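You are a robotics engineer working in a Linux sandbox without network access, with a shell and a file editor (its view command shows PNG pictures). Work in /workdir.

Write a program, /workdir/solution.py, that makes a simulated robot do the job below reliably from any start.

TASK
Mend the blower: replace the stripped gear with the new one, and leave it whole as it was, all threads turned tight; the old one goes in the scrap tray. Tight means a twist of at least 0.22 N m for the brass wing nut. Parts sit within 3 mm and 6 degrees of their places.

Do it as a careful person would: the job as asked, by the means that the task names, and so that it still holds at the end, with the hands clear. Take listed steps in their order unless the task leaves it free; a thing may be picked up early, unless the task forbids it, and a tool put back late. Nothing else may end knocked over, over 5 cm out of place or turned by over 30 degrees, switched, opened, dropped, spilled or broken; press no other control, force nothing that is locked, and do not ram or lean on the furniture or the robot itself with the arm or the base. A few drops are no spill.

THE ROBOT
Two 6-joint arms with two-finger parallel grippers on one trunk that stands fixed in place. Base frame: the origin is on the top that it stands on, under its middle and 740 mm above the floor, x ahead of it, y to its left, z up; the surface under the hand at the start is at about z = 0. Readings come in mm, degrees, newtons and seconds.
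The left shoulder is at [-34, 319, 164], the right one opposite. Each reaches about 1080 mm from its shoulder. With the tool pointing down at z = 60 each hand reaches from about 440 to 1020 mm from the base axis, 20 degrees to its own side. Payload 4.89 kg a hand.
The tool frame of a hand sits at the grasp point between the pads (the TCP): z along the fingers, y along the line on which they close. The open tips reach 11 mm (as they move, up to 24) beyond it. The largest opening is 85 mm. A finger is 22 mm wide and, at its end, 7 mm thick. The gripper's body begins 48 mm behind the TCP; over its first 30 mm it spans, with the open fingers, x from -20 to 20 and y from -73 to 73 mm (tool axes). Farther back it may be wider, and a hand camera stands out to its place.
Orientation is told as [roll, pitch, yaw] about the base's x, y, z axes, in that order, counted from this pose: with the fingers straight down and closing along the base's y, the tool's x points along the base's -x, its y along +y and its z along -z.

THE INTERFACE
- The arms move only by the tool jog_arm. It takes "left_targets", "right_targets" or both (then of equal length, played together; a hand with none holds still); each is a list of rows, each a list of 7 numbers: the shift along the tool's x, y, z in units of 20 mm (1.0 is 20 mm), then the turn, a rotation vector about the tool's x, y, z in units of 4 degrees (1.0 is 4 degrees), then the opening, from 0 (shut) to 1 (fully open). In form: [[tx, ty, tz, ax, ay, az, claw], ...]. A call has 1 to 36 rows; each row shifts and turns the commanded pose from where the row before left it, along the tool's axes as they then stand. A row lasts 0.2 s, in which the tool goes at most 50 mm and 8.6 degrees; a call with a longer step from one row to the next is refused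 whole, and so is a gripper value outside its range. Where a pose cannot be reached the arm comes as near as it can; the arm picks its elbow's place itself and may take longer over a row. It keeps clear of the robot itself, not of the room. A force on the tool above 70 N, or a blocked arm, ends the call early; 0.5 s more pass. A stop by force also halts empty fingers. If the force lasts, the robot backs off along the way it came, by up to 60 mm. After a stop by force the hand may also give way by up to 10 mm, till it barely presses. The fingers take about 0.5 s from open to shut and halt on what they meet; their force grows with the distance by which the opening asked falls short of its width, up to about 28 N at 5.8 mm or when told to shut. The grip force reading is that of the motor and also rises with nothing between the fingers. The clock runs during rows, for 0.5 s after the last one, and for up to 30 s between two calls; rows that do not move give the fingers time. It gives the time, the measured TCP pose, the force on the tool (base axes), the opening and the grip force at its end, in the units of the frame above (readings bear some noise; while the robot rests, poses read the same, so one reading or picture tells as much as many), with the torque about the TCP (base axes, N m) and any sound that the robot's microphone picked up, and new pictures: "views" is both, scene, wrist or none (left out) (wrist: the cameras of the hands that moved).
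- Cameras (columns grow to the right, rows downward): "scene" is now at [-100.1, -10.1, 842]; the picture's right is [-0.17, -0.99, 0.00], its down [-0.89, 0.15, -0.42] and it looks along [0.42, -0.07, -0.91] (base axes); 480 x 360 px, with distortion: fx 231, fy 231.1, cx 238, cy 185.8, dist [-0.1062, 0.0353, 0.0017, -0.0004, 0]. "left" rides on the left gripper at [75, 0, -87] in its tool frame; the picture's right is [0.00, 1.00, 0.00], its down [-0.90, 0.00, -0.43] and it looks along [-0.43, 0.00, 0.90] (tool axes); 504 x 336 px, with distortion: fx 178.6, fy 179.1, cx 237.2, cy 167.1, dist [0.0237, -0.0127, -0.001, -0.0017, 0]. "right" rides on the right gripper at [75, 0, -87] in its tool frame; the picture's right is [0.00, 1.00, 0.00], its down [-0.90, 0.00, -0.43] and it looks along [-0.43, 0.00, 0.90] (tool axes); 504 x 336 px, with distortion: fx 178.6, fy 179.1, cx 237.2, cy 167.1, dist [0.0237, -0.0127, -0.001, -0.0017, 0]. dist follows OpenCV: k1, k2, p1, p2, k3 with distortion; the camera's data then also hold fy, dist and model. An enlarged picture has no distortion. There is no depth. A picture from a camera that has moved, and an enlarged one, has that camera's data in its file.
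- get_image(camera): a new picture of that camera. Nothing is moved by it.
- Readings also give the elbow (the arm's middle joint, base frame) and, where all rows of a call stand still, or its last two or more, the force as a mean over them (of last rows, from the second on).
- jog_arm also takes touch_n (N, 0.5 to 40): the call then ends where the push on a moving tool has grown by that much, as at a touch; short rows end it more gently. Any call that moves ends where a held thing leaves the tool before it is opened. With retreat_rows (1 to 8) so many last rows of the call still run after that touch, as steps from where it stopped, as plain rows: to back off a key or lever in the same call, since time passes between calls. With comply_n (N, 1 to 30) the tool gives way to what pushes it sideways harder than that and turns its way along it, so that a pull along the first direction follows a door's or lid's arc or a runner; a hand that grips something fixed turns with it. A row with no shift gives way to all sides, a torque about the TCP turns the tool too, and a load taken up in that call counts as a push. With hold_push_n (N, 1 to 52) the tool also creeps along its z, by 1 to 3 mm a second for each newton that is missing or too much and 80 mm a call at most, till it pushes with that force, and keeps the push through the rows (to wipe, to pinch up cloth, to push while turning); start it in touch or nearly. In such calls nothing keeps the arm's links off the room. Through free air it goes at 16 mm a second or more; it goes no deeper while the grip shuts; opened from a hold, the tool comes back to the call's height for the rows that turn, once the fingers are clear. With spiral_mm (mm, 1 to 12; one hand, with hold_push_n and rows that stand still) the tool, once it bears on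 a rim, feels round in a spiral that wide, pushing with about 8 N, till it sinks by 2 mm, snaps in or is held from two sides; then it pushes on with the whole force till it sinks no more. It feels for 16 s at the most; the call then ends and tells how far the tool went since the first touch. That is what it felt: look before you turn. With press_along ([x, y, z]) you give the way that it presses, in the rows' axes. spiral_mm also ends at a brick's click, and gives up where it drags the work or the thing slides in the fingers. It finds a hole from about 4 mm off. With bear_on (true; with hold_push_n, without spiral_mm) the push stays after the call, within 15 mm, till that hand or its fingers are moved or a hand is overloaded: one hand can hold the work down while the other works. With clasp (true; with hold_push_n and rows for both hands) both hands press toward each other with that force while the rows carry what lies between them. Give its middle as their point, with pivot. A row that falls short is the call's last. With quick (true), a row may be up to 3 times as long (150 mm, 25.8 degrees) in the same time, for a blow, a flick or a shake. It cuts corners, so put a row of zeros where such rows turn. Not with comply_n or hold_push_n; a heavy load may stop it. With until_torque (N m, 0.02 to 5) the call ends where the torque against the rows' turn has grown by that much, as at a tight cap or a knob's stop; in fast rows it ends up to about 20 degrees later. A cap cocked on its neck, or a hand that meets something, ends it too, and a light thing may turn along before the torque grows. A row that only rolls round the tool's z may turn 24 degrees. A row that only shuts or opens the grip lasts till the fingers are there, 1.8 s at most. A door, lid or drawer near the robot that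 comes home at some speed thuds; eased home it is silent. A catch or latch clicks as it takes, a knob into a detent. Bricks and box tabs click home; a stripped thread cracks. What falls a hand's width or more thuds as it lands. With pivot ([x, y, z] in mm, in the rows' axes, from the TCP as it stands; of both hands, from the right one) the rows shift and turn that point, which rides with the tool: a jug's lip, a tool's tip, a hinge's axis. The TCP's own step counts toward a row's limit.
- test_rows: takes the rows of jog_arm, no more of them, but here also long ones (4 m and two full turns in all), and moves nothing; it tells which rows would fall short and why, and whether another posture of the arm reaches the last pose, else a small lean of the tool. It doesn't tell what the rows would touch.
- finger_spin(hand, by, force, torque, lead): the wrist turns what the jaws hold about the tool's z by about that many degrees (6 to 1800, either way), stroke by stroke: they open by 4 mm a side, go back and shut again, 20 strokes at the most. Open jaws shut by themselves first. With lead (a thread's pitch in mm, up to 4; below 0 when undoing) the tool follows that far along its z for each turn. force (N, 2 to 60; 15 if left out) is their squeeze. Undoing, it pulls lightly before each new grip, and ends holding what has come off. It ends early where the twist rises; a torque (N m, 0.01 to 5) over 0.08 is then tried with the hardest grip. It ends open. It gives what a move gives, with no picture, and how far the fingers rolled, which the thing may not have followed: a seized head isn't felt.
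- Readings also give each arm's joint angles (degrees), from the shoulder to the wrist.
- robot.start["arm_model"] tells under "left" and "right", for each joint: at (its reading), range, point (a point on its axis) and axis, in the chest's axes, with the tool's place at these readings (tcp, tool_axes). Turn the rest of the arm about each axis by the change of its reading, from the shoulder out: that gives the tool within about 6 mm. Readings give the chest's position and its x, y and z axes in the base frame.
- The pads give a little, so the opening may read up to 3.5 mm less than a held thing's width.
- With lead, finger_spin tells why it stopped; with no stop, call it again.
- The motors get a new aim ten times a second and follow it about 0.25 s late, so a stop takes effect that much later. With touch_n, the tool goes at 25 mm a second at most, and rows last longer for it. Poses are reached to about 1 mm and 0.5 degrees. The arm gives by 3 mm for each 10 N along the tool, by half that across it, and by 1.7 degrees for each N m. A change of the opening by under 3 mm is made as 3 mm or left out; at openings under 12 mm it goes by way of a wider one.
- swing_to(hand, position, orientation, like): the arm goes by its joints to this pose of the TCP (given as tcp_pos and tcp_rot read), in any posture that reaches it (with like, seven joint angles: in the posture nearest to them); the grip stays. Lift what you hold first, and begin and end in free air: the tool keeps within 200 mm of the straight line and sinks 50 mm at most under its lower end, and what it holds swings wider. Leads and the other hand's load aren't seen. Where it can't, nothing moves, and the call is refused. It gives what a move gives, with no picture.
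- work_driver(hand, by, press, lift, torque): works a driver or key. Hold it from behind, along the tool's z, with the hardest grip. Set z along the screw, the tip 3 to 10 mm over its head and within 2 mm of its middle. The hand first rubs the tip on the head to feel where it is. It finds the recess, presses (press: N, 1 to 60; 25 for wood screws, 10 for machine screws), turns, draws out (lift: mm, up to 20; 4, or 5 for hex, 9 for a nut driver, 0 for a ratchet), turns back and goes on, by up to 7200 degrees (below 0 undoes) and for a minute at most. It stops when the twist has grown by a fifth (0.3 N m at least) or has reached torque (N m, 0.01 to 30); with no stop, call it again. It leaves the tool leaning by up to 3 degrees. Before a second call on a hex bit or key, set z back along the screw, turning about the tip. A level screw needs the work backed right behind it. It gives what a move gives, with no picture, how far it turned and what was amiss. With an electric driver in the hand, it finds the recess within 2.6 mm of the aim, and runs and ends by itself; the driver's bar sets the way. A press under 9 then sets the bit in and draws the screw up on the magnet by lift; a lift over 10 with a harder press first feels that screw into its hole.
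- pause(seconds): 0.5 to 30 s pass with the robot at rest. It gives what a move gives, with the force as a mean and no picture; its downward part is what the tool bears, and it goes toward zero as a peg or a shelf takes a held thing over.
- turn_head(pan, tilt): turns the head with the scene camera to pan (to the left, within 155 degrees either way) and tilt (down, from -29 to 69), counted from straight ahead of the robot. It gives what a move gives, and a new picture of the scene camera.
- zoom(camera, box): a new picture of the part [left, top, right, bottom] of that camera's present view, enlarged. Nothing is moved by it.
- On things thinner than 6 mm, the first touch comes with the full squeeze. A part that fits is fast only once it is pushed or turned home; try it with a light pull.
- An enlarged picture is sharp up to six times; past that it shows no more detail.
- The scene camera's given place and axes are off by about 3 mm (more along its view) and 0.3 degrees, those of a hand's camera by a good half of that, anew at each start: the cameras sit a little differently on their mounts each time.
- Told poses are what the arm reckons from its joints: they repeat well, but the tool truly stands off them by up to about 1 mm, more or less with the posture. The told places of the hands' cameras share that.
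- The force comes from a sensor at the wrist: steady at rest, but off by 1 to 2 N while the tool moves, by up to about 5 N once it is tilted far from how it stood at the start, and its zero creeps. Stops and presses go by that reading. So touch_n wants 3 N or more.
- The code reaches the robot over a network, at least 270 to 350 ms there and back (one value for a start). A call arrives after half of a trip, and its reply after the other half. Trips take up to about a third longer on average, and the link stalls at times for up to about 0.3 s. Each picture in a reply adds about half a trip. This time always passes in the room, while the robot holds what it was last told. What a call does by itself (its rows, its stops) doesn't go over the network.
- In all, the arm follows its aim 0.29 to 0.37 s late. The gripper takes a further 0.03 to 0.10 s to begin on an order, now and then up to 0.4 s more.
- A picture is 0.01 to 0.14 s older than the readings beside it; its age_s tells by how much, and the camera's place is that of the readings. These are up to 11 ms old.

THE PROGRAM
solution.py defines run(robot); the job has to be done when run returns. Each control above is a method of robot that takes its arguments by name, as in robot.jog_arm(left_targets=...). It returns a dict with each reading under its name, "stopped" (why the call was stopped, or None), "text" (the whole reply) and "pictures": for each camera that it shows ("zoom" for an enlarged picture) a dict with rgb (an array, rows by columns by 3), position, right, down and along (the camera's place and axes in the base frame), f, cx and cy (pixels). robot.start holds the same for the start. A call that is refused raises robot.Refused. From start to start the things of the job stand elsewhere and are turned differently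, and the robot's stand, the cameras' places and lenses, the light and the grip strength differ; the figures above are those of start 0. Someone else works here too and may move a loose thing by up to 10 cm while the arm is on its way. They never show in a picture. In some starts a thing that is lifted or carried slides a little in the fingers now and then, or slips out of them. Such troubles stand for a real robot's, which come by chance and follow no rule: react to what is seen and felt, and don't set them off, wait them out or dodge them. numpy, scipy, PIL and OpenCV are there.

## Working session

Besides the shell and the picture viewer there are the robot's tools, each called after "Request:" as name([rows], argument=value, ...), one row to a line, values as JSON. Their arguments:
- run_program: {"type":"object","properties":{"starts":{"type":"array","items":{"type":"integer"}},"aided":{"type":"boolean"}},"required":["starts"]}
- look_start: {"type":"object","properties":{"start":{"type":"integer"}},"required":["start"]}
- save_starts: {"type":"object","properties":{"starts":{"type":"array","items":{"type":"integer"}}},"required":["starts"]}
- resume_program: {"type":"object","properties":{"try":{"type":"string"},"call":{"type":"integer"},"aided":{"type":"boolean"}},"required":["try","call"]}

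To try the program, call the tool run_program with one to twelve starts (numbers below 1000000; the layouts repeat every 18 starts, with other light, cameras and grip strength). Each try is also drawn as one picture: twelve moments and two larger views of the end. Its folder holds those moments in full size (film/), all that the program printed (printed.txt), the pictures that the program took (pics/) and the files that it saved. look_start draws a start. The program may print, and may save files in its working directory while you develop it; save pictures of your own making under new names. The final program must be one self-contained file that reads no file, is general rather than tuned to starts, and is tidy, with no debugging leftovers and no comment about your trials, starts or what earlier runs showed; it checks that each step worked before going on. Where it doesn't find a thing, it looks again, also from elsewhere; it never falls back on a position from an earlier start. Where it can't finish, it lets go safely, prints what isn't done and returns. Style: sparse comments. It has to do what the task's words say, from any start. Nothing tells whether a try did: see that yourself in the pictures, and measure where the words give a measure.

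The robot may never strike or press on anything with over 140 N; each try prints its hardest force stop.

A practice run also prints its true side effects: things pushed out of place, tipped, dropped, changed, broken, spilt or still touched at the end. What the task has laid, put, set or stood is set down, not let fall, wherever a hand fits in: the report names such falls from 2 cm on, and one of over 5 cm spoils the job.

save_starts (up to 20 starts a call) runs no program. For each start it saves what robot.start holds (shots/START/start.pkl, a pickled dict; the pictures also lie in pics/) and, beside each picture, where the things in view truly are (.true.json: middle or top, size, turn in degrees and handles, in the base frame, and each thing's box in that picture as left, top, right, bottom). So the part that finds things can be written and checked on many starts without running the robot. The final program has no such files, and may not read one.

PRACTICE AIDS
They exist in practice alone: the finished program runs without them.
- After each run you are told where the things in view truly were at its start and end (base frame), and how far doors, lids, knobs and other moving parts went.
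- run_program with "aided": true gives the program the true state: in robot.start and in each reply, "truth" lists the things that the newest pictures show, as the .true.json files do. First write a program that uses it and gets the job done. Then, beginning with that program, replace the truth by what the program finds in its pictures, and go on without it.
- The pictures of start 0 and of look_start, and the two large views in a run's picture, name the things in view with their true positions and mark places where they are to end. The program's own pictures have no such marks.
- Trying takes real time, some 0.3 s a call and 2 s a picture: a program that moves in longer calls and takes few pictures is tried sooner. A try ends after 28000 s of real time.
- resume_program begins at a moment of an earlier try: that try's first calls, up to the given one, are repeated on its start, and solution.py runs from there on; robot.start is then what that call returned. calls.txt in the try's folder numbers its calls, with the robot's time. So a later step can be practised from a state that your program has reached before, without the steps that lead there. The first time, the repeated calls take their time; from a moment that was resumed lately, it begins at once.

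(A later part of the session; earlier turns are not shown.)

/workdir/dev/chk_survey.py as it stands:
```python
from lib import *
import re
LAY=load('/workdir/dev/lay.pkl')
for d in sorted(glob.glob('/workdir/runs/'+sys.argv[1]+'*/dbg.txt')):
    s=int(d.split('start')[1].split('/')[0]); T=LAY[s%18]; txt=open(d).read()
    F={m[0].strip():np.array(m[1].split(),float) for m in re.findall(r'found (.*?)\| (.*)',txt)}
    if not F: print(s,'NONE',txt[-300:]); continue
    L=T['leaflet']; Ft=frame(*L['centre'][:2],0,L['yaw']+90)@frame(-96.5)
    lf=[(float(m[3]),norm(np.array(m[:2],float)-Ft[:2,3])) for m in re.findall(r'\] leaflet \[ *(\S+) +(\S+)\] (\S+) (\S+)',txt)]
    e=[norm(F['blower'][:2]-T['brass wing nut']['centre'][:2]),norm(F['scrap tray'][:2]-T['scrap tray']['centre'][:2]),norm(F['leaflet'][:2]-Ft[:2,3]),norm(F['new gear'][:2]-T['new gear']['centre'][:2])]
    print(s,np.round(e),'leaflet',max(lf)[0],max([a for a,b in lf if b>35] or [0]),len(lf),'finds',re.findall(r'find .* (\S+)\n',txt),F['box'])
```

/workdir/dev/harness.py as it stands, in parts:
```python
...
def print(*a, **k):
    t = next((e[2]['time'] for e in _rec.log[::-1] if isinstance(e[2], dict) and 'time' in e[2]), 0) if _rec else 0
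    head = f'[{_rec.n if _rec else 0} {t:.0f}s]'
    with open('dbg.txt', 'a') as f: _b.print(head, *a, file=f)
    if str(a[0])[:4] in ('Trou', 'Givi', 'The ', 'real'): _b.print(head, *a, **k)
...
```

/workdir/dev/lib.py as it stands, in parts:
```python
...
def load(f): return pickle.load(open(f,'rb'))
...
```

Request:
run_program(starts=[260,301,302,303,304,305,306,307,308,309,310,317])

```text
start 260: the program ran to its end; ended at 25 s after 11 calls; force stops 0; side effects: none; picture: runs/030_start260/film.png
truly, at the start (base frame, mm): blower housing middle [350.0, 173.0, 58.0], turned -110.0 degrees; new gear middle [360.0, -306.0, 13.0], turned -92.0 degrees; crank wheel middle [317.0, 104.0, 97.0], turned -110.0 degrees; gear cover middle [330.0, 140.0, 92.0], turned -110.0 degrees; hand crank middle [303.0, 64.0, 153.0], turned -110.0 degrees; brass wing nut middle [337.0, 158.0, 113.0], turned -110.0 degrees; scrap tray top [277.0, 470.0, 4.0], turned -90.0 degrees; leaflet middle [632.0, -206.0, 133.0], turned -90.0 degrees; scrap tray middle [277.0, 470.0, 12.0], turned -90.0 degrees
truly, at the end (base frame, mm): blower housing middle [350.0, 173.0, 58.0], turned -110.0 degrees; new gear middle [360.0, -306.0, 13.0], turned -92.0 degrees; gear cover middle [330.0, 140.0, 92.0], turned -110.0 degrees; hand crank middle [303.0, 64.0, 153.0], turned -110.0 degrees; brass wing nut middle [337.0, 158.0, 113.0], turned -110.0 degrees; scrap tray top [277.0, 470.0, 4.0], turned -90.0 degrees
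[11 24s] real 46 cpu 9

start 301: the program ran to its end; ended at 29 s after 16 calls; force stops 0; side effects: none; picture: runs/030_start301/film.png
truly, at the start (base frame, mm): blower housing middle [275.0, 140.0, 58.0], turned -118.0 degrees; new gear middle [168.0, -341.0, 13.0], turned -97.0 degrees; crank wheel middle [233.0, 77.0, 97.0], turned -118.0 degrees; gear cover middle [251.0, 110.0, 92.0], turned -118.0 degrees; hand crank middle [213.0, 39.0, 153.0], turned -118.0 degrees; brass wing nut middle [260.0, 127.0, 113.0], turned -118.0 degrees; scrap tray top [277.0, 420.0, 4.0], turned -90.0 degrees; leaflet middle [621.0, -185.0, 133.0], turned -91.0 degrees
truly, at the end (base frame, mm): blower housing middle [275.0, 140.0, 58.0], turned -118.0 degrees; new gear middle [168.0, -341.0, 13.0], turned -97.0 degrees; gear cover middle [251.0, 110.0, 92.0], turned -118.0 degrees; hand crank middle [213.0, 39.0, 153.0], turned -118.0 degrees; brass wing nut middle [260.0, 127.0, 113.0], turned -118.0 degrees; scrap tray top [277.0, 420.0, 4.0], turned -90.0 degrees
[16 26s] real 52 cpu 11

start 302: the program ran to its end; ended at 34 s after 18 calls; force stops 0; side effects: none; picture: runs/030_start302/film.png
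truly, at the start (base frame, mm): blower housing middle [182.0, -194.0, 58.0], turned -36.0 degrees; new gear middle [292.0, -302.0, 13.0], turned -85.0 degrees; gear cover middle [209.0, -222.0, 92.0], turned -36.0 degrees; hand crank middle [274.0, -269.0, 153.0], turned -36.0 degrees; brass wing nut middle [193.0, -210.0, 113.0], turned -36.0 degrees; scrap tray top [277.0, 370.0, 4.0], turned -90.0 degrees; leaflet middle [556.0, -351.0, 133.0], turned -102.0 degrees
truly, at the end (base frame, mm): blower housing middle [182.0, -194.0, 58.0], turned -36.0 degrees; new gear middle [292.0, -302.0, 13.0], turned -85.0 degrees; crank wheel middle [239.0, -244.0, 97.0], turned -36.0 degrees; gear cover middle [209.0, -222.0, 92.0], turned -36.0 degrees; hand crank middle [274.0, -269.0, 153.0], turned -36.0 degrees; brass wing nut middle [193.0, -210.0, 113.0], turned -36.0 degrees; scrap tray top [277.0, 370.0, 4.0], turned -90.0 degrees; leaflet middle [556.0, -351.0, 133.0], turned -102.0 degrees
[18 33s] real 49 cpu 11

start 303: the program ran to its end; ended at 25 s after 13 calls; force stops 0; side effects: none; picture: runs/030_start303/film.png
truly, at the start (base frame, mm): blower housing middle [235.0, -116.0, 58.0], turned -49.0 degrees; new gear middle [285.0, -354.0, 13.0], turned -90.0 degrees; crank wheel middle [280.0, -178.0, 97.0], turned -46.0 degrees; gear cover middle [255.0, -149.0, 92.0], turned -49.0 degrees; hand crank middle [310.0, -208.0, 153.0], turned -46.0 degrees; brass wing nut middle [242.0, -134.0, 113.0], turned -49.0 degrees; scrap tray top [296.0, 132.0, 4.0], turned 180.0 degrees; leaflet middle [621.0, -238.0, 133.0], turned -93.0 degrees
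truly, at the end (base frame, mm): blower housing middle [235.0, -116.0, 58.0], turned -49.0 degrees; new gear middle [285.0, -354.0, 13.0], turned -90.0 degrees; crank wheel middle [280.0, -178.0, 97.0], turned -46.0 degrees; gear cover middle [255.0, -149.0, 92.0], turned -49.0 degrees; hand crank middle [310.0, -208.0, 153.0], turned -46.0 degrees; brass wing nut middle [242.0, -134.0, 113.0], turned -49.0 degrees; scrap tray top [296.0, 132.0, 4.0], turned 180.0 degrees
[13 24s] real 38 cpu 8

start 304: the program ran to its end; ended at 24 s after 12 calls; force stops 0; side effects: none; picture: runs/030_start304/film.png
truly, at the start (base frame, mm): blower housing middle [191.0, -200.0, 58.0], turned -35.0 degrees; new gear middle [364.0, -338.0, 13.0], turned -76.0 degrees; crank wheel middle [250.0, -248.0, 97.0], turned -35.0 degrees; gear cover middle [219.0, -227.0, 92.0], turned -35.0 degrees; hand crank middle [285.0, -273.0, 153.0], turned -35.0 degrees; brass wing nut middle [203.0, -215.0, 113.0], turned -35.0 degrees; scrap tray top [272.0, 75.0, 4.0], turned -147.0 degrees; scrap tray middle [272.0, 75.0, 12.0], turned -147.0 degrees; leaflet middle [591.0, -277.0, 133.0], turned -105.0 degrees
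truly, at the end (base frame, mm): blower housing middle [191.0, -200.0, 58.0], turned -35.0 degrees; new gear middle [364.0, -338.0, 13.0], turned -76.0 degrees; crank wheel middle [250.0, -248.0, 97.0], turned -35.0 degrees; gear cover middle [219.0, -227.0, 92.0], turned -35.0 degrees; hand crank middle [285.0, -273.0, 153.0], turned -35.0 degrees; brass wing nut middle [203.0, -215.0, 113.0], turned -35.0 degrees; scrap tray top [272.0, 75.0, 4.0], turned -147.0 degrees
[12 22s] real 40 cpu 8

start 305: the program ran to its end; ended at 28 s after 14 calls; force stops 0; side effects: none; picture: runs/030_start305/film.png
truly, at the start (base frame, mm): blower housing middle [214.0, -70.0, 58.0], turned -38.0 degrees; new gear middle [394.0, -208.0, 13.0], turned -60.0 degrees; crank wheel middle [270.0, -122.0, 97.0], turned -38.0 degrees; gear cover middle [240.0, -99.0, 92.0], turned -38.0 degrees; hand crank middle [304.0, -148.0, 153.0], turned -38.0 degrees; brass wing nut middle [224.0, -87.0, 113.0], turned -38.0 degrees; scrap tray top [14.0, 173.0, 4.0], turned 28.0 degrees; leaflet middle [496.0, 47.0, 133.0], turned -41.0 degrees
truly, at the end (base frame, mm): blower housing middle [214.0, -70.0, 58.0], turned -38.0 degrees; new gear middle [394.0, -208.0, 13.0], turned -60.0 degrees; crank wheel middle [270.0, -122.0, 97.0], turned -38.0 degrees; gear cover middle [240.0, -99.0, 92.0], turned -38.0 degrees; hand crank middle [304.0, -148.0, 153.0], turned -38.0 degrees; brass wing nut middle [224.0, -87.0, 113.0], turned -38.0 degrees; scrap tray top [14.0, 173.0, 4.0], turned 28.0 degrees
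[14 27s] real 42 cpu 9

start 306: the program ran to its end; ended at 23 s after 11 calls; force stops 0; side effects: none; picture: runs/030_start306/film.png
truly, at the start (base frame, mm): blower housing middle [225.0, -198.0, 58.0], turned -84.0 degrees; new gear middle [290.0, -424.0, 13.0], turned -108.0 degrees; crank wheel middle [226.0, -274.0, 97.0], turned -84.0 degrees; gear cover middle [222.0, -237.0, 92.0], turned -84.0 degrees; hand crank middle [230.0, -317.0, 153.0], turned -84.0 degrees; brass wing nut middle [221.0, -217.0, 113.0], turned -84.0 degrees; scrap tray top [327.0, 320.0, 4.0], turned -90.0 degrees; leaflet middle [598.0, -369.0, 133.0], turned -86.0 degrees
truly, at the end (base frame, mm): blower housing middle [225.0, -198.0, 58.0], turned -84.0 degrees; new gear middle [290.0, -424.0, 13.0], turned -108.0 degrees; crank wheel middle [226.0, -274.0, 97.0], turned -84.0 degrees; gear cover middle [222.0, -237.0, 92.0], turned -84.0 degrees; hand crank middle [230.0, -317.0, 153.0], turned -84.0 degrees; brass wing nut middle [221.0, -217.0, 113.0], turned -84.0 degrees; scrap tray top [327.0, 320.0, 4.0], turned -90.0 degrees
[11 22s] real 40 cpu 8

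start 307: the program ran to its end; ended at 35 s after 15 calls; force stops 0; side effects: none; picture: runs/030_start307/film.png
truly, at the start (base frame, mm): blower housing middle [307.0, -86.0, 58.0], turned -46.0 degrees; new gear middle [419.0, -315.0, 13.0], turned -43.0 degrees; crank wheel middle [355.0, -145.0, 97.0], turned -46.0 degrees; gear cover middle [329.0, -118.0, 92.0], turned -46.0 degrees; hand crank middle [385.0, -176.0, 153.0], turned -46.0 degrees; brass wing nut middle [315.0, -103.0, 113.0], turned -46.0 degrees; scrap tray top [108.0, 77.0, 4.0], turned -48.0 degrees; leaflet middle [581.0, -25.0, 133.0], turned -41.0 degrees
truly, at the end (base frame, mm): blower housing middle [307.0, -86.0, 58.0], turned -46.0 degrees; new gear middle [419.0, -315.0, 13.0], turned -43.0 degrees; crank wheel middle [355.0, -145.0, 97.0], turned -46.0 degrees; gear cover middle [329.0, -118.0, 92.0], turned -46.0 degrees; hand crank middle [385.0, -176.0, 153.0], turned -46.0 degrees; brass wing nut middle [315.0, -103.0, 113.0], turned -46.0 degrees; scrap tray top [108.0, 77.0, 4.0], turned -48.0 degrees
[15 34s] real 59 cpu 15

start 308: the program ran to its end; ended at 26 s after 13 calls; force stops 0; side effects: none; picture: runs/030_start308/film.png
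truly, at the start (base frame, mm): blower housing middle [378.0, 157.0, 58.0], turned -143.0 degrees; new gear middle [259.0, -270.0, 13.0], turned -100.0 degrees; crank wheel middle [313.0, 117.0, 97.0], turned -143.0 degrees; gear cover middle [343.0, 140.0, 92.0], turned -143.0 degrees; hand crank middle [278.0, 92.0, 153.0], turned -143.0 degrees; brass wing nut middle [359.0, 152.0, 113.0], turned -143.0 degrees; scrap tray top [327.0, 420.0, 4.0], turned -90.0 degrees; scrap tray middle [327.0, 420.0, 12.0], turned -90.0 degrees
truly, at the end (base frame, mm): blower housing middle [378.0, 157.0, 58.0], turned -143.0 degrees; new gear middle [259.0, -270.0, 13.0], turned -100.0 degrees; crank wheel middle [313.0, 117.0, 97.0], turned -143.0 degrees; gear cover middle [343.0, 140.0, 92.0], turned -143.0 degrees; hand crank middle [278.0, 92.0, 153.0], turned -143.0 degrees; brass wing nut middle [359.0, 152.0, 113.0], turned -143.0 degrees; scrap tray top [327.0, 420.0, 4.0], turned -90.0 degrees
[13 25s] real 39 cpu 8

start 309: the program ran to its end; ended at 24 s after 13 calls; force stops 0; side effects: none; picture: runs/030_start309/film.png
truly, at the start (base frame, mm): blower housing middle [179.0, 20.0, 58.0], turned -87.0 degrees; gear cover middle [175.0, -18.0, 92.0], turned -87.0 degrees; hand crank middle [179.0, -99.0, 153.0], turned -87.0 degrees; brass wing nut middle [174.0, 2.0, 113.0], turned -87.0 degrees; scrap tray top [227.0, 320.0, 4.0], turned -90.0 degrees; leaflet middle [437.0, -381.0, 133.0], turned -93.0 degrees
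truly, at the end (base frame, mm): blower housing middle [179.0, 20.0, 58.0], turned -87.0 degrees; new gear middle [226.0, -452.0, 13.0], turned -96.0 degrees; gear cover middle [175.0, -18.0, 92.0], turned -87.0 degrees; hand crank middle [179.0, -99.0, 153.0], turned -87.0 degrees; brass wing nut middle [174.0, 2.0, 113.0], turned -87.0 degrees; scrap tray top [227.0, 320.0, 4.0], turned -90.0 degrees
[13 23s] real 40 cpu 9

start 310: the program ran to its end; ended at 25 s after 13 calls; force stops 0; side effects: none; picture: runs/030_start310/film.png
truly, at the start (base frame, mm): blower housing middle [328.0, 147.0, 58.0], turned -144.0 degrees; new gear middle [214.0, -368.0, 13.0], turned -89.0 degrees; crank wheel middle [263.0, 108.0, 97.0], turned -144.0 degrees; gear cover middle [293.0, 130.0, 92.0], turned -144.0 degrees; hand crank middle [228.0, 83.0, 153.0], turned -144.0 degrees; brass wing nut middle [310.0, 142.0, 113.0], turned -144.0 degrees; scrap tray top [327.0, 420.0, 4.0], turned -90.0 degrees; scrap tray middle [327.0, 420.0, 12.0], turned -90.0 degrees; leaflet middle [645.0, -163.0, 133.0], turned -94.0 degrees
truly, at the end (base frame, mm): blower housing middle [328.0, 147.0, 58.0], turned -144.0 degrees; new gear middle [214.0, -368.0, 13.0], turned -89.0 degrees; crank wheel middle [263.0, 108.0, 97.0], turned -144.0 degrees; gear cover middle [293.0, 130.0, 92.0], turned -144.0 degrees; hand crank middle [228.0, 83.0, 153.0], turned -144.0 degrees; brass wing nut middle [310.0, 142.0, 113.0], turned -144.0 degrees; scrap tray top [327.0, 420.0, 4.0], turned -90.0 degrees
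[13 24s] real 46 cpu 9

start 317: the program ran to its end; ended at 33 s after 15 calls; force stops 0; side effects: none; picture: runs/030_start317/film.png
truly, at the start (base frame, mm): blower housing middle [262.0, -263.0, 58.0], turned -107.0 degrees; new gear middle [304.0, -390.0, 13.0], turned -70.0 degrees; crank wheel middle [233.0, -334.0, 97.0], turned -107.0 degrees; gear cover middle [244.0, -298.0, 92.0], turned -107.0 degrees; hand crank middle [221.0, -375.0, 153.0], turned -107.0 degrees; brass wing nut middle [250.0, -279.0, 113.0], turned -107.0 degrees; scrap tray top [204.0, 21.0, 4.0], turned -106.0 degrees; leaflet middle [593.0, -47.0, 133.0], turned -34.0 degrees; scrap tray middle [204.0, 21.0, 12.0], turned -106.0 degrees
truly, at the end (base frame, mm): blower housing middle [262.0, -263.0, 58.0], turned -107.0 degrees; new gear middle [304.0, -390.0, 13.0], turned -70.0 degrees; crank wheel middle [233.0, -334.0, 97.0], turned -107.0 degrees; gear cover middle [244.0, -298.0, 92.0], turned -107.0 degrees; hand crank middle [221.0, -375.0, 153.0], turned -107.0 degrees; brass wing nut middle [250.0, -279.0, 113.0], turned -107.0 degrees; scrap tray top [204.0, 21.0, 4.0], turned -106.0 degrees
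[15 30s] real 51 cpu 10
```

```bash
cd /workdir/dev; cp /tmp/final_027.py ../solution.py; python chk_survey.py 030
```

```text
Traceback (most recent call last):
  File "/workdir/dev/chk_survey.py", line 10, in <module>
    e=[norm(F['blower'][:2]-T['brass wing nut']['centre'][:2]),norm(F['scrap tray'][:2]-T['scrap tray']['centre'][:2]),norm(F['leaflet'][:2]-Ft[:2,3]),norm(F['new gear'][:2]-T['new gear']['centre'][:2])]
                                                                                        ~~~~~~~~~~~~~~~^^^^^^^^^^
KeyError: 'centre'
```

```bash
cd /workdir; ls; ls dev src; cat dev/chk_survey.py; ls runs | tail -5
```

```text
dev
pics
runs
shots
solution.py
src
start0
dev:
base.py
build.py
chk_survey.py
drops.py
ed.py
f.sh
fallen_crank.pkl
fallen_gear.pkl
fallen_nut.pkl
fit_gear.py
fit_open.py
fit_top.py
fuzz.py
h
harness.py
harvest.py
lay.pkl
lib.py
lint.py
maps.py
mk_over.py
mk_tables.py
mont.py
over.pkl
shapefit.py
state.py
t_busy.py
t_col.py
t_col2.py
t_end.py
t_find.py
t_fing.py
t_free.py
t_gold.py
t_held.py
t_held2.py
t_judge.py
t_kin.py
t_leaf.py
t_leaf2.py
t_leaf3.py
t_leaf4.py
t_open.py
t_open2.py
t_pinch.py
t_plan.py
t_survey.py
t_tab.py
t_w.py
t_why.py
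tables.pkl
teeth.py
tools.py
v.py
x_drop.py
x_slip.py
x_survey.py
x_survey2.py
x_survey3.py
x_tight.py
xopen.pkl
xtop.pkl

src:
a_geometry.py
b_shapes.py
c_parts.py
d_kinematics.py
e_vision.py
e_wtable.py
f_arm.py
g_space.py
h_bench.py
i_job.py
from lib import *
import re
LAY=load('/workdir/dev/lay.pkl')
for d in sorted(glob.glob('/workdir/runs/'+sys.argv[1]+'*/dbg.txt')):
    s=int(d.split('start')[1].split('/')[0]); T=LAY[s%18]; txt=open(d).read()
    F={m[0].strip():np.array(m[1].split(),float) for m in re.findall(r'found (.*?)\| (.*)',txt)}
    if not F: print(s,'NONE',txt[-300:]); continue
    L=T['leaflet']; Ft=frame(*L['centre'][:2],0,L['yaw']+90)@frame(-96.5)
    lf=[(float(m[3]),norm(np.array(m[:2],float)-Ft[:2,3])) for m in re.findall(r'\] leaflet \[ *(\S+) +(\S+)\] (\S+) (\S+)',txt)]
    e=[norm(F['blower'][:2]-T['brass wing nut']['centre'][:2]),norm(F['scrap tray'][:2]-T['scrap tray']['centre'][:2]),norm(F['leaflet'][:2]-Ft[:2,3]),norm(F['new gear'][:2]-T['new gear']['centre'][:2])]
    print(s,np.round(e),'leaflet',max(lf)[0],max([a for a,b in lf if b>35] or [0]),len(lf),'finds',re.findall(r'find .* (\S+)\n',txt),F['box'])
030_start307
030_start308
030_start309
030_start310
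030_start317
```

```bash
cd /workdir; python - <<'E'
import sys; sys.path.insert(0,'dev')
from lib import *
LAY=load('/workdir/dev/lay.pkl')
for k,v in LAY[0].items(): print(k,{a:b for a,b in v.items()})
E
grep found runs/030_start260/dbg.txt; wc -l src/*.py
```

```text
blower housing {'name': 'blower housing', 'centre': [225.0, -198.0, 58.0], 'size': [248.0, 171.0, 116.0], 'yaw': -84.0, 'tilt': 0, 'foot_top_z': [0.0, 116.0]}
new gear {'name': 'new gear', 'centre': [290.0, -424.0, 13.0], 'size': [49.0, 49.0, 25.0], 'yaw': -108.0, 'tilt': 0, 'foot_top_z': [0.0, 25.0], 'box': [-18, -30, -6, -23]}
crank wheel {'name': 'crank wheel', 'centre': [226.0, -274.0, 97.0], 'size': [74.0, 74.0, 86.0], 'yaw': -84.0, 'tilt': 0, 'foot_top_z': [54.0, 141.0]}
gear cover {'name': 'gear cover', 'centre': [222.0, -237.0, 92.0], 'size': [172.0, 96.0, 20.0], 'yaw': -84.0, 'tilt': 0, 'foot_top_z': [82.0, 102.0]}
hand crank {'name': 'hand crank', 'centre': [230.0, -317.0, 153.0], 'size': [104.0, 22.0, 62.0], 'yaw': -84.0, 'tilt': 3, 'foot_top_z': [120.0, 187.0]}
brass wing nut {'name': 'brass wing nut', 'centre': [221.0, -217.0, 113.0], 'size': [42.0, 19.0, 21.0], 'yaw': -84.0, 'tilt': 0, 'foot_top_z': [102.0, 123.0]}
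scrap tray {'name': 'scrap tray', 'top': [327.0, 320.0, 4.0], 'size': [120.0, 90.0], 'yaw': -90.0}
leaflet {'name': 'leaflet', 'centre': [598.0, -369.0, 133.0], 'size': [420.0, 193.0, 265.0], 'yaw': -86.0, 'tilt': 0, 'foot_top_z': [0.0, 265.0], 'box': [-63, 83, 177, 260]}
[11 24s] found blower | 338.8 157.8 -110.3
[11 24s] found scrap tray | 278.3 470.1 89.9
[11 24s] found leaflet | 543.4 -204.9 -0.5
[11 24s] found new gear | 360.4 -306.9 7.7
[11 24s] found box | 320.0 96.0 441.0 606.0 -17.0
    79 src/a_geometry.py
   133 src/b_shapes.py
   201 src/c_parts.py
    85 src/d_kinematics.py
   211 src/e_vision.py
    78 src/e_wtable.py
   154 src/f_arm.py
   156 src/g_space.py
   388 src/h_bench.py
   600 src/i_job.py
  2085 total
```

```bash
cd /workdir; sed -i "s/T\['scrap tray'\]\['centre'\]/T['scrap tray']['top']/" dev/chk_survey.py; python dev/chk_survey.py 030
```

```text
260 [2. 1. 8. 1.] leaflet 0.32 0.11 5 finds ['0.45', '0.77', '0.51'] [320.  96. 441. 606. -17.]
301 [10. 10.  9. 12.] leaflet 0.43 0.19 5 finds ['0.05', '0.43', '0.64', '0.05', '0.07', '0.42'] [308.  61. 444. 606. -10.]
302 [5. 6. 5. 3.] leaflet 0.33 0.11 5 finds ['0.47', '0.52', '0.0', '0.02', '0.48'] [316.   4. 613. 452. 892.]
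303 [ 5.  5. 10.  6.] leaflet 0.3 0.12 5 finds ['0.32', '0.44', '0.45'] [370.  43. 608. 451. 899.]Traceback (most recent call last):
  File "/workdir/dev/chk_survey.py", line 10, in <module>
    e=[norm(F['blower'][:2]-T['brass wing nut']['centre'][:2]),norm(F['scrap tray'][:2]-T['scrap tray']['top'][:2]),norm(F['leaflet'][:2]-Ft[:2,3]),norm(F['new gear'][:2]-T['new gear']['centre'][:2])]
                                                                                        ~~~~~~~~~~~~~~~^^^^^^^
KeyError: 'top'
```

```bash
cd /workdir; cat src/h_bench.py
```

```text
# ---------------------------------------------------------------- knowing where things are

LIKELY, SURE = 0.19, 0.32


class Gone(Stuck):
    """A thing isn't where it was last seen."""

    def __init__(self, thing):
        super().__init__(f'the {thing.name} is not where it was')
        self.thing = thing


class Bench:
    """The robot at its table, and what it has seen there."""

    def __init__(self, robot):
        self.link = Link(robot)
        self.arms = [Arm(name, self.link) for name in ('left', 'right')]
        self.arm, self.missed = None, []
        self.old, self.new = make_gear('stripped gear', 'brown', 0.35), make_gear('new gear', 'gold', 0.5)
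        self.cover, self.nut, self.crank = make_cover(), make_nut(), make_crank()
        self.tray, self.leaflet = make_tray(), make_leaflet()
        self.blower = Blower({self.old: self.old.seat, self.cover: self.cover.seat, self.nut: frame(z=NUT_DOWN),
                              self.crank: self.crank.seat @ frame(pitch=3)})
        self.parts = [self.new, self.old, self.cover, self.nut, self.crank]
        self.things = [self.blower, self.tray, self.leaflet, *self.parts]
        self.space = Space(self.arms, self.things)

    @property
    def held(self):
        return self.arm and self.arm.held

    def place(self, thing, pose):
        thing.pose = pose
        self.blower.update()

    def use(self, arm):
        """Only one arm works at a time; the other is parked."""
        if self.arm and self.arm is not arm:
            self.space.park(self.arm)
        self.arm = arm

    def standing(self, but):
        """The things that stand by themselves."""
        return [thing for thing in self.things
                if thing.pose is not None and thing not in (but, self.held) and thing not in self.blower.parts]

    def screen(self, thing):
        """What may hide the thing."""
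        shape = Shape()
        if self.held is not thing and thing not in self.blower.parts:
            shape = self.surroundings(thing)
            if self.held:
                shape.add(self.held.shape, self.arm.at @ self.arm.hold, drawn=False)
        return shape

    def look(self, thing, pose, margin):
        return self.arm.look(apply(pose, thing.shape.corners), margin, self.screen(thing))

    def overview(self, pan=0):
        self.use(None)
        return Picture(self.link('turn_head', pan=pan, tilt=66)['pictures']['scene'], np.zeros(6))

    def survey(self):
        for arm in self.arms:
            arm.fold()
            self.space.note_parked(arm)
        self.seek(self.blower)
        for arm in self.arms:
            self.space.park(arm)
        whole = self.overview()
        self.space.table = Table(whole, np.vstack([*self.space.parked.values(), MAST]))
        self.find_leaflet(whole)
        for thing in (self.tray, self.new):
            self.seek(thing)

    def leaflets(self, view):
        """Poses at which the leaflet may stand, each with the evidence of its outline and of the print within."""
        spots = CELLS[::3, ::3][self.space.table.within[::3, ::3] > 130]
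        face = np.array([[z / 2, y, z] for z in np.linspace(25, 240, 6) for y in np.linspace(-185, 185, 9)])
        busy = cv2.blur(np.float32(cv2.cornerMinEigenVal(view.layers[..., 0], 5, 3) > 0.018 ** 2), (9, 9))

        def printed(faces):
            """The share of each face that the picture shows busy with print, and the face's size there."""
            pixels = np.float32(view.pixels(faces))
            size = np.sqrt(np.abs(np.linalg.det(pixels[:, [0, 8]] - pixels[:, [-1, -9]])))
            return cv2.remap(busy, pixels, None, cv2.INTER_LINEAR).mean(1), size

        shifts = np.c_[spots, np.zeros(len(spots))][:, None]
        seen = (printed(apply(frame(yaw=yaw), face) + shifts) for yaw in range(-90, 91, 10))
        hopes = np.max([(share - 0.3) * size for share, size in seen], 0)
        for _ in range(5):
            away = np.linalg.norm(spots - spots[hopes.argmax()], axis=1)
            hopes[away < 110] = -np.inf
            pose, score = search([view], self.leaflet.shape, spots[away < 75], 12, range(-90, 91, 5), tries=5)
            yield pose, score * printed(apply(pose, face)[None])[0][0]

    def find_leaflet(self, whole):
        """The leaflet, if there is one, is in the arms' way."""
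        best = 0.13
        for pan in (0, -25, 25):
            for pose, score in self.leaflets(self.overview(pan) if pan else whole):
                print('leaflet', np.round(pose[:2, 3]), round(yaw_of(pose)), round(score, 2))  #dbg
                if score > best:
                    best, self.leaflet.pose = score, pose
            if best > 0.24:
                return

    def tiles(self):
        """Places that cover the table between them."""
        on = self.space.table.within > -20 if self.space.table else MIDDLE
        return sorted(CELLS[::45, ::45][on[::45, ::45]], key=lambda cell: norm(cell - [300, 0]))

    def hover(self, centre, height, roll=0.0, exact=False):
        """Bring a hand's camera over the place, calibrated if exact; tells whether that could be done."""
        arms = sorted(self.arms, key=lambda arm: (not arm.calibrated, arm is not self.arm))
        for arm in [self.arm] if self.held else arms:
            arm.opening = 0 if arm.held else 85
            pose = self.space.vantage(arm, centre, height, roll)
            if pose is not None:
                self.use(arm)
                if exact and not arm.calibrated and not self.held:
                    self.calibrate(self.blower)
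                if self.space.go(arm, pose):
                    return True
        return False

    def from_above(self, centre):
        """A hand camera's whole view from over the place, or None."""
        if not self.hover(centre, 290):
            return None
        return Picture(self.link('get_image', camera=self.arm.name)['pictures'][self.arm.name], self.arm.camera.mount)

    def lookouts(self, thing):
        """Whole views in which to look for the thing, each with places to comb."""
        if thing.pose is not None:
            last = apply(thing.pose, thing.middle)[:2]
            yield self.from_above(last), [last]
        if not self.held:
            whole = self.overview()
            yield whole, []
            if self.space.table and thing is not self.blower:
                behind = self.blower.pose[:2, 3] + 110 * unit(self.blower.pose[:2, 3] - whole.eye[:2, 3])
                yield self.from_above(behind), [behind]
            yield self.overview(), self.tiles()
            for pan in (30, -30):
                yield self.overview(pan), []
        for tile in self.tiles() if self.space.table else ():
            yield self.from_above(tile), [tile]

    def find(self, thing):
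        """Look for the thing standing on the table, from one place after another; tells whether it was found."""
        shape = self.blower.rough if thing is self.blower else thing.shape
        step = 8 if thing is self.blower else 4 if thing.radius > 50 else 3
        yaws = np.arange(0, thing.period, 5 if thing.period < 90 else 8)
        for view, places in self.lookouts(thing):
            if view is None:
                continue
            leads = [(place, 128, SURE) for place in places]
            if thing.colour:
                mask = tints(view, thing.middle[2])[thing.colour] & self.vacant(thing, CELLS)
                leads[:0] = [(CELLS[patch].mean(0), 15 + 0.6 * thing.radius, LIKELY)
                             for patch in patches(mask, thing.radius ** 2 / 6)[:3]]
            for centre, reach, enough in leads:
                spots = grid(centre, reach + norm(thing.middle[:2]), step)
                spots = spots[self.vacant(thing, spots)]
                if not len(spots):
                    continue
                area = np.vstack([ring(reach + thing.radius, z, *centre, n=8) for z in (0, thing.middle[2])])
                if self.arm:
                    picture = self.arm.look(area, 0, self.screen(thing))
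                else:
                    picture = self.link.zoom('scene', view, area, 0, self.screen(thing))
                pose, score = search([picture], shape, spots, step, yaws, thing.rest)
                print('find', thing.name, self.arm and self.arm.name, np.round(centre), round(reach), '->', np.round(pose[:2, 3]), round(yaw_of(pose)), round(score, 2))  #dbg
                if score > enough:
                    thing.astray = False
                    self.place(thing, pose)
                    return True
        return False

    def vacant(self, thing, spots):
        """Which of the spots are on the table and not taken by something else."""
        flat = spots.reshape(-1, 2)
        free = np.ones(len(flat), bool)
        if self.space.table:
            free &= self.space.table.within[cell_of(flat)] > 0
        for other in self.standing(thing):
            if (thing, other) != (self.tray, self.old):
                free &= other.distances(np.c_[flat, np.full(len(flat), 10.0), np.zeros(len(flat))]) > 3
        return free.reshape(spots.shape[:-1])

    def surroundings(self, part, but=()):
        shape = Shape()
        for thing in self.standing(part):
            if thing not in but:
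                shape.add(self.blower.rough if thing is self.blower else thing.shape, thing.pose, drawn=False)
        return shape

    def sight_lines(self, view, part):
        """Lines (a point on the table and the camera's place) along which the view shows the part's colour."""
        known = self.surroundings(part, but=[self.tray] if part is self.cover else [self.tray, self.blower])
        for other in self.blower.parts if part is not self.cover else ():
            if other.colour != 'green':
                known.add(other.shape, other.pose, drawn=False)
        eye = view.eye[:3, 3]
        mask = tints(view, 0)[part.colour] & (self.space.table.within > 0)
        mask[mask] = ~known.hides(np.c_[CELLS[mask], np.zeros(mask.sum())], eye, grown=6)
        return [(np.r_[CELLS[patch].mean(0), 0], eye) for patch in patches(mask, part.spread ** 2 / 2.5)[:5]]

    @staticmethod
    def lying(part, pictures, line, reach):
        """The best pose near the line, with its evidence, for each way in which the part can lie on the table."""
        step = max(3, part.spread / 7)
        for lie in part.lies:
            site = apply(lie, part.sites[0])
            spots = grid(line[np.abs(line[:, 2] - site[2]).argmin()], reach, step)
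            yaws = np.arange(0, part.period if abs(lie[2, 2]) > 0.9 else 360, 5)
            yield search(pictures, part.shape, spots, step, yaws, frame(*-site[:2]) @ lie)

    def outline_near(self, part, spot):
        """Upright lines through the places round the spot where the hand's camera shows the part's outline."""
        picture = self.arm.look(ring(100 + part.radius, 0, *spot[:2]), 0, self.screen(part))
        found = [pose for pose, score in self.lying(part, [picture], spot[None], 100) if score > LIKELY]
        return [(foot, foot + 1000 * UP) for foot in (apply(pose, part.sites[0]) * [1, 1, 0] for pose in found)]

    def judge(self, part, pictures, line):
        """The pose along the line that the pictures bear out best and that something supports, with its evidence."""
        step, found = max(3, part.spread / 7), list(self.lying(part, pictures, line, part.spread + 10))
        shifts = np.array([[*spot, point[2]] for point in line for spot in grid(point, part.spread, step)])
        turns = [T @ frame(*-part.sites[0]) for T in part.tumbles]
        found += [(pose, 0.85 * score) for pose, score in search_freely(pictures, part.shape, turns, shifts, step)]
        around, dots = self.surroundings(part), part.shape.dots(3)
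        misfits = [max(0, abs(around.depth(apply(pose, dots))) - 2.5) / 4.5 for pose, _ in found]
        print('    ranks', ' '.join(f'{s:.2f}/{tilt_of(p):.0f}/{m:.1f}' for (p, s), m in zip(found[:12], misfits)))  #dbg
        found = [(pose, score * np.exp(-misfit ** 2)) for (pose, score), misfit in zip(found, misfits)]
        return max(found, key=lambda one: one[1])

    def inspect(self, part, foot, eye):
        """Look from two sides for the part, lying anyhow along that line. Gives its pose and the evidence."""
        line = foot + np.outer(np.arange(5, 150, max(4.5, part.spread / 5)), (eye - foot) / eye[2])
        line = line[(line[:, 2] < 60) | (self.blower.distances(np.c_[line, np.zeros(len(line))]) < 60)]
        reach = part.spread + np.linalg.norm(part.shape.corners - part.sites[0], axis=1).max()
        area = np.vstack([ring(reach, z, x, y, n=8) for x, y, z in line[[0, -1]]])
        pictures = []
        for roll in (-80, 80):
            if self.hover(line.mean(0), line[-1, 2] + 50 + 0.6 * reach, roll, exact=True):
                pictures.append(self.arm.look(area, 0, self.screen(part)))
        if not pictures:
            return part.pose, 0.0
        pose, score = self.judge(part, pictures, line)
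        return pose, score * (0.2 + 0.4 * len(pictures))

    def find_fallen(self, part):
        """Look for a part that may lie in any attitude, on the table or on other things; near where it fell first."""
        if part.fell is None:
            part.fell = apply(part.pose, part.sites[0]) * [1, 1, 0]
        fell, best, found, tried = part.fell, 0.0, None, []
        for count, (view, _) in enumerate(self.lookouts(part)):
            lines = [*(self.sight_lines(view, part) if view else ()), (fell, fell + 1000 * UP)]
            if view and not count:
                lines += self.outline_near(part, fell)
            for foot, eye in sorted(lines, key=lambda line: norm(line[0] - fell) + 110 * (line[0] is fell)):
                away = norm(foot - fell)
                if away < 200 + 100 * count and all(norm(foot - other) > part.spread for other in tried):
                    tried.append(foot)
                    pose, score = self.inspect(part, foot, eye)
                    print('inspect', part.name, np.round(foot), round(away), '->', np.round(apply(pose, part.middle)), 'tilt', round(tilt_of(pose)), round(score, 2))  #dbg
                    best, found = max((best, found), (score / (1 + (away / 600) ** 2), pose), key=lambda one: one[0])
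                    if best > 0.55 * part.clarity:
                        break
            if best > max(0.55 - 0.08 * count, 0.3) * part.clarity:
                self.file(part, found)
                return True
        return False

    def seek(self, thing):
        thing.lost = True
        self.blower.parts.pop(thing, None)
        self.blower.update()
        searches = [self.find]
        if thing in self.parts and thing.pose is not None:
            searches.insert(0 if thing.astray else 1, self.find_fallen)
        if not any(look_for(thing) for look_for in searches):
            raise Stuck(f'the {thing.name} is nowhere to be seen')
        thing.lost = False

    def file(self, part, pose):
        """Note whether the part sits on the blower, stands free on the table or lies astray."""
        local, flat = inv(self.blower.pose) @ pose, pose @ inv(part.rest)
        off = step_between(part.seat, local)
        seated = (norm(off[:2]) < 2.5 and (-10 if part is self.nut else -3) < off[2] < 3 and tilt_of(local) < 6
                  and (part.period < 360 or abs(off[5]) < 10))
        free = min(other.distances(carried(pose, part.balls)).min() for other in self.standing(part)) > 0
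        stands = free and abs(flat[2, 3]) < 4 and tilt_of(flat) < 7
        part.astray = not (seated or stands)
        print('file', part.name, 'seated', seated, 'stands', stands, 'free', free, np.round(off))  #dbg
        if seated:
            height = (local if part is self.nut else part.seat)[2, 3]
            self.blower.parts[part] = frame(*part.seat[:2, 3], height, yaw_of(local))
        self.place(part, frame(*flat[:2, 3], 0, yaw_of(flat)) @ part.rest if stands else pose)

    def sight(self, thing, reach=0):
        """Measure the thing with the working hand's camera; it may be off by reach. Gives the picture."""
        picture = self.look(thing, thing.pose, reach + 8)
        pose = thing.pose
        if reach:
            step = 1.5 + thing.radius / 80
            yaws = yaw_of(pose) + np.array([0, -5, 5, -10, 10][:3 if thing.radius > 70 else 5])
            pose, _ = search([picture], thing.shape, grid(pose[:2, 3], reach, step), step, yaws, thing.rest)
        pose = fit([(picture, thing.shape)], pose, [3, 3, 0.3, 0.15, 0.15, 4], about=inv(thing.rest))
        score = evidence(picture, thing.shape, pose)
        print('  sight', thing.name, step_between(thing.pose, pose), round(score, 2))  #dbg
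        if score < LIKELY:
            raise Gone(thing)
        self.place(thing, pose)
        return picture

    def calibrate(self, thing):
        """Find how the hand's camera sits on its mount, from views of the thing at several rolls."""
        arm, pictures, seen = self.arm, [], []
        top = max(thing.shape.corners[:, 2].max(), 60)
        arm.opening = 85
        for roll, above in ((-100, 45), (0, 95), (100, 45)):
            pose = self.space.vantage(arm, apply(thing.pose, thing.shape.corners.mean(0)), top + above, roll)
            if pose is not None and self.space.go(arm, pose):
                pictures.append(self.sight(thing, 25))
                seen.append(thing.pose[:2, 3])
        if len(pictures) > 1:
            slopes = np.vstack([np.c_[np.eye(2), -picture.told[:2, :3]] for picture in pictures])
            prior = np.c_[np.zeros((3, 2)), 0.1 * np.eye(3)]
            found = np.linalg.lstsq(np.vstack([slopes, prior]), np.r_[np.ravel(seen), np.zeros(3)], rcond=None)[0]
            mount = arm.camera.mount
            mount[:3] += found[2:]
            pose = frame(*(found[:2] - seen[-1])) @ thing.pose
            for start in (3.0, 1.0):
                pose = fit([(picture, thing.shape) for picture in pictures], pose, [3, 3, 0.1, 0.1, 0.1, 3], start,
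                           inv(thing.rest), mount_doubt=[3, 3, 3, 0.25, 0.25, 0.25])
            print('mount', arm.name, arm.camera.mount, [round(evidence(p, thing.shape, pose), 2) for p in pictures], pose[:3, 3], round(yaw_of(pose), 2), round(tilt_of(pose), 2))  #dbg
            if min(evidence(picture, thing.shape, pose) for picture in pictures) < LIKELY or norm(mount[:3]) > 10:
                mount[:] = 0
                raise Gone(thing)
            self.place(thing, pose)
            arm.calibrated = True

    def sight_on_blower(self, part, turned=0):
        """Measure a part that sits on the blower and may be turned by that much. Gives its pose there."""
        pose = part.pose
        picture = self.look(part, pose, 12)
        if turned:
            yaws = yaw_of(pose) + np.arange(-turned, turned + 1, 120 / part.radius)
            rests = [inv(frame(*pose[:2, 3], 0, yaw_of(pose))) @ pose]
            if part is self.nut:
                rests = [frame(z=self.blower.pose[2, 3] + z) for z in np.linspace(NUT_DOWN, part.seat[2, 3], 5)]
            found = [search([picture], part.shape, grid(pose[:2, 3], 1, 1), 1.5, yaws, rest, tries=2) for rest in rests]
            pose = max(found, key=lambda one: one[1])[0]
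        pose = fit([(picture, part.shape)], pose, [0.5, 0.5, 3, 1.5, 1.5, 4])
        score = evidence(picture, part.shape, pose)
        print('  on blower', part.name, step_between(self.blower.pose @ part.seat, pose), round(score, 2))  #dbg
        if score < LIKELY:
            raise Gone(part)
        self.blower.parts[part] = inv(self.blower.pose) @ pose
        self.blower.update()
        return self.blower.parts[part]

    def sight_held(self):
        """Measure how the part sits in the fingers, where it may have slid along them, swung or turned."""
        arm, part = self.arm, self.held
        picture = self.look(part, arm.at @ arm.hold, 12)
        tool, pads = picture.told @ inv(arm.bracket), frame(z=fingertip(part.width) - 6)
        best, hold, grip = -1.0, arm.hold, inv(arm.hold) @ pads
        for swing, z, turn in itertools.product((0, -7, 7), (0, 5, -5), (0, -7, 7)):
            pose = nudged(tool @ pads, [0, 0, z, 0, swing, turn]) @ inv(grip)
            for start in (3.0, 1.5):
                pose = fit([(picture, part.shape)], pose, [0.3, 0.4, 2, 0.5, 3, 1.5], start, grip)
            slid = norm(step_between(tool @ pads, pose @ grip)[:3])
            score = evidence(picture, part.shape, pose) * (1 - slid / 30)
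            if score > best:
                best, hold = score, inv(tool) @ pose
            if best > 0.85 * part.clarity:
                break
        print('  held', part.name, step_between(np.eye(4), hold @ inv(arm.hold)), round(best, 2), swing, z, turn, arm.gap)  #dbg
        if best < LIKELY or not part.fills(arm.gap):
            raise Stuck(f'the {part.name} has slid in the fingers')
        arm.hold = hold
```

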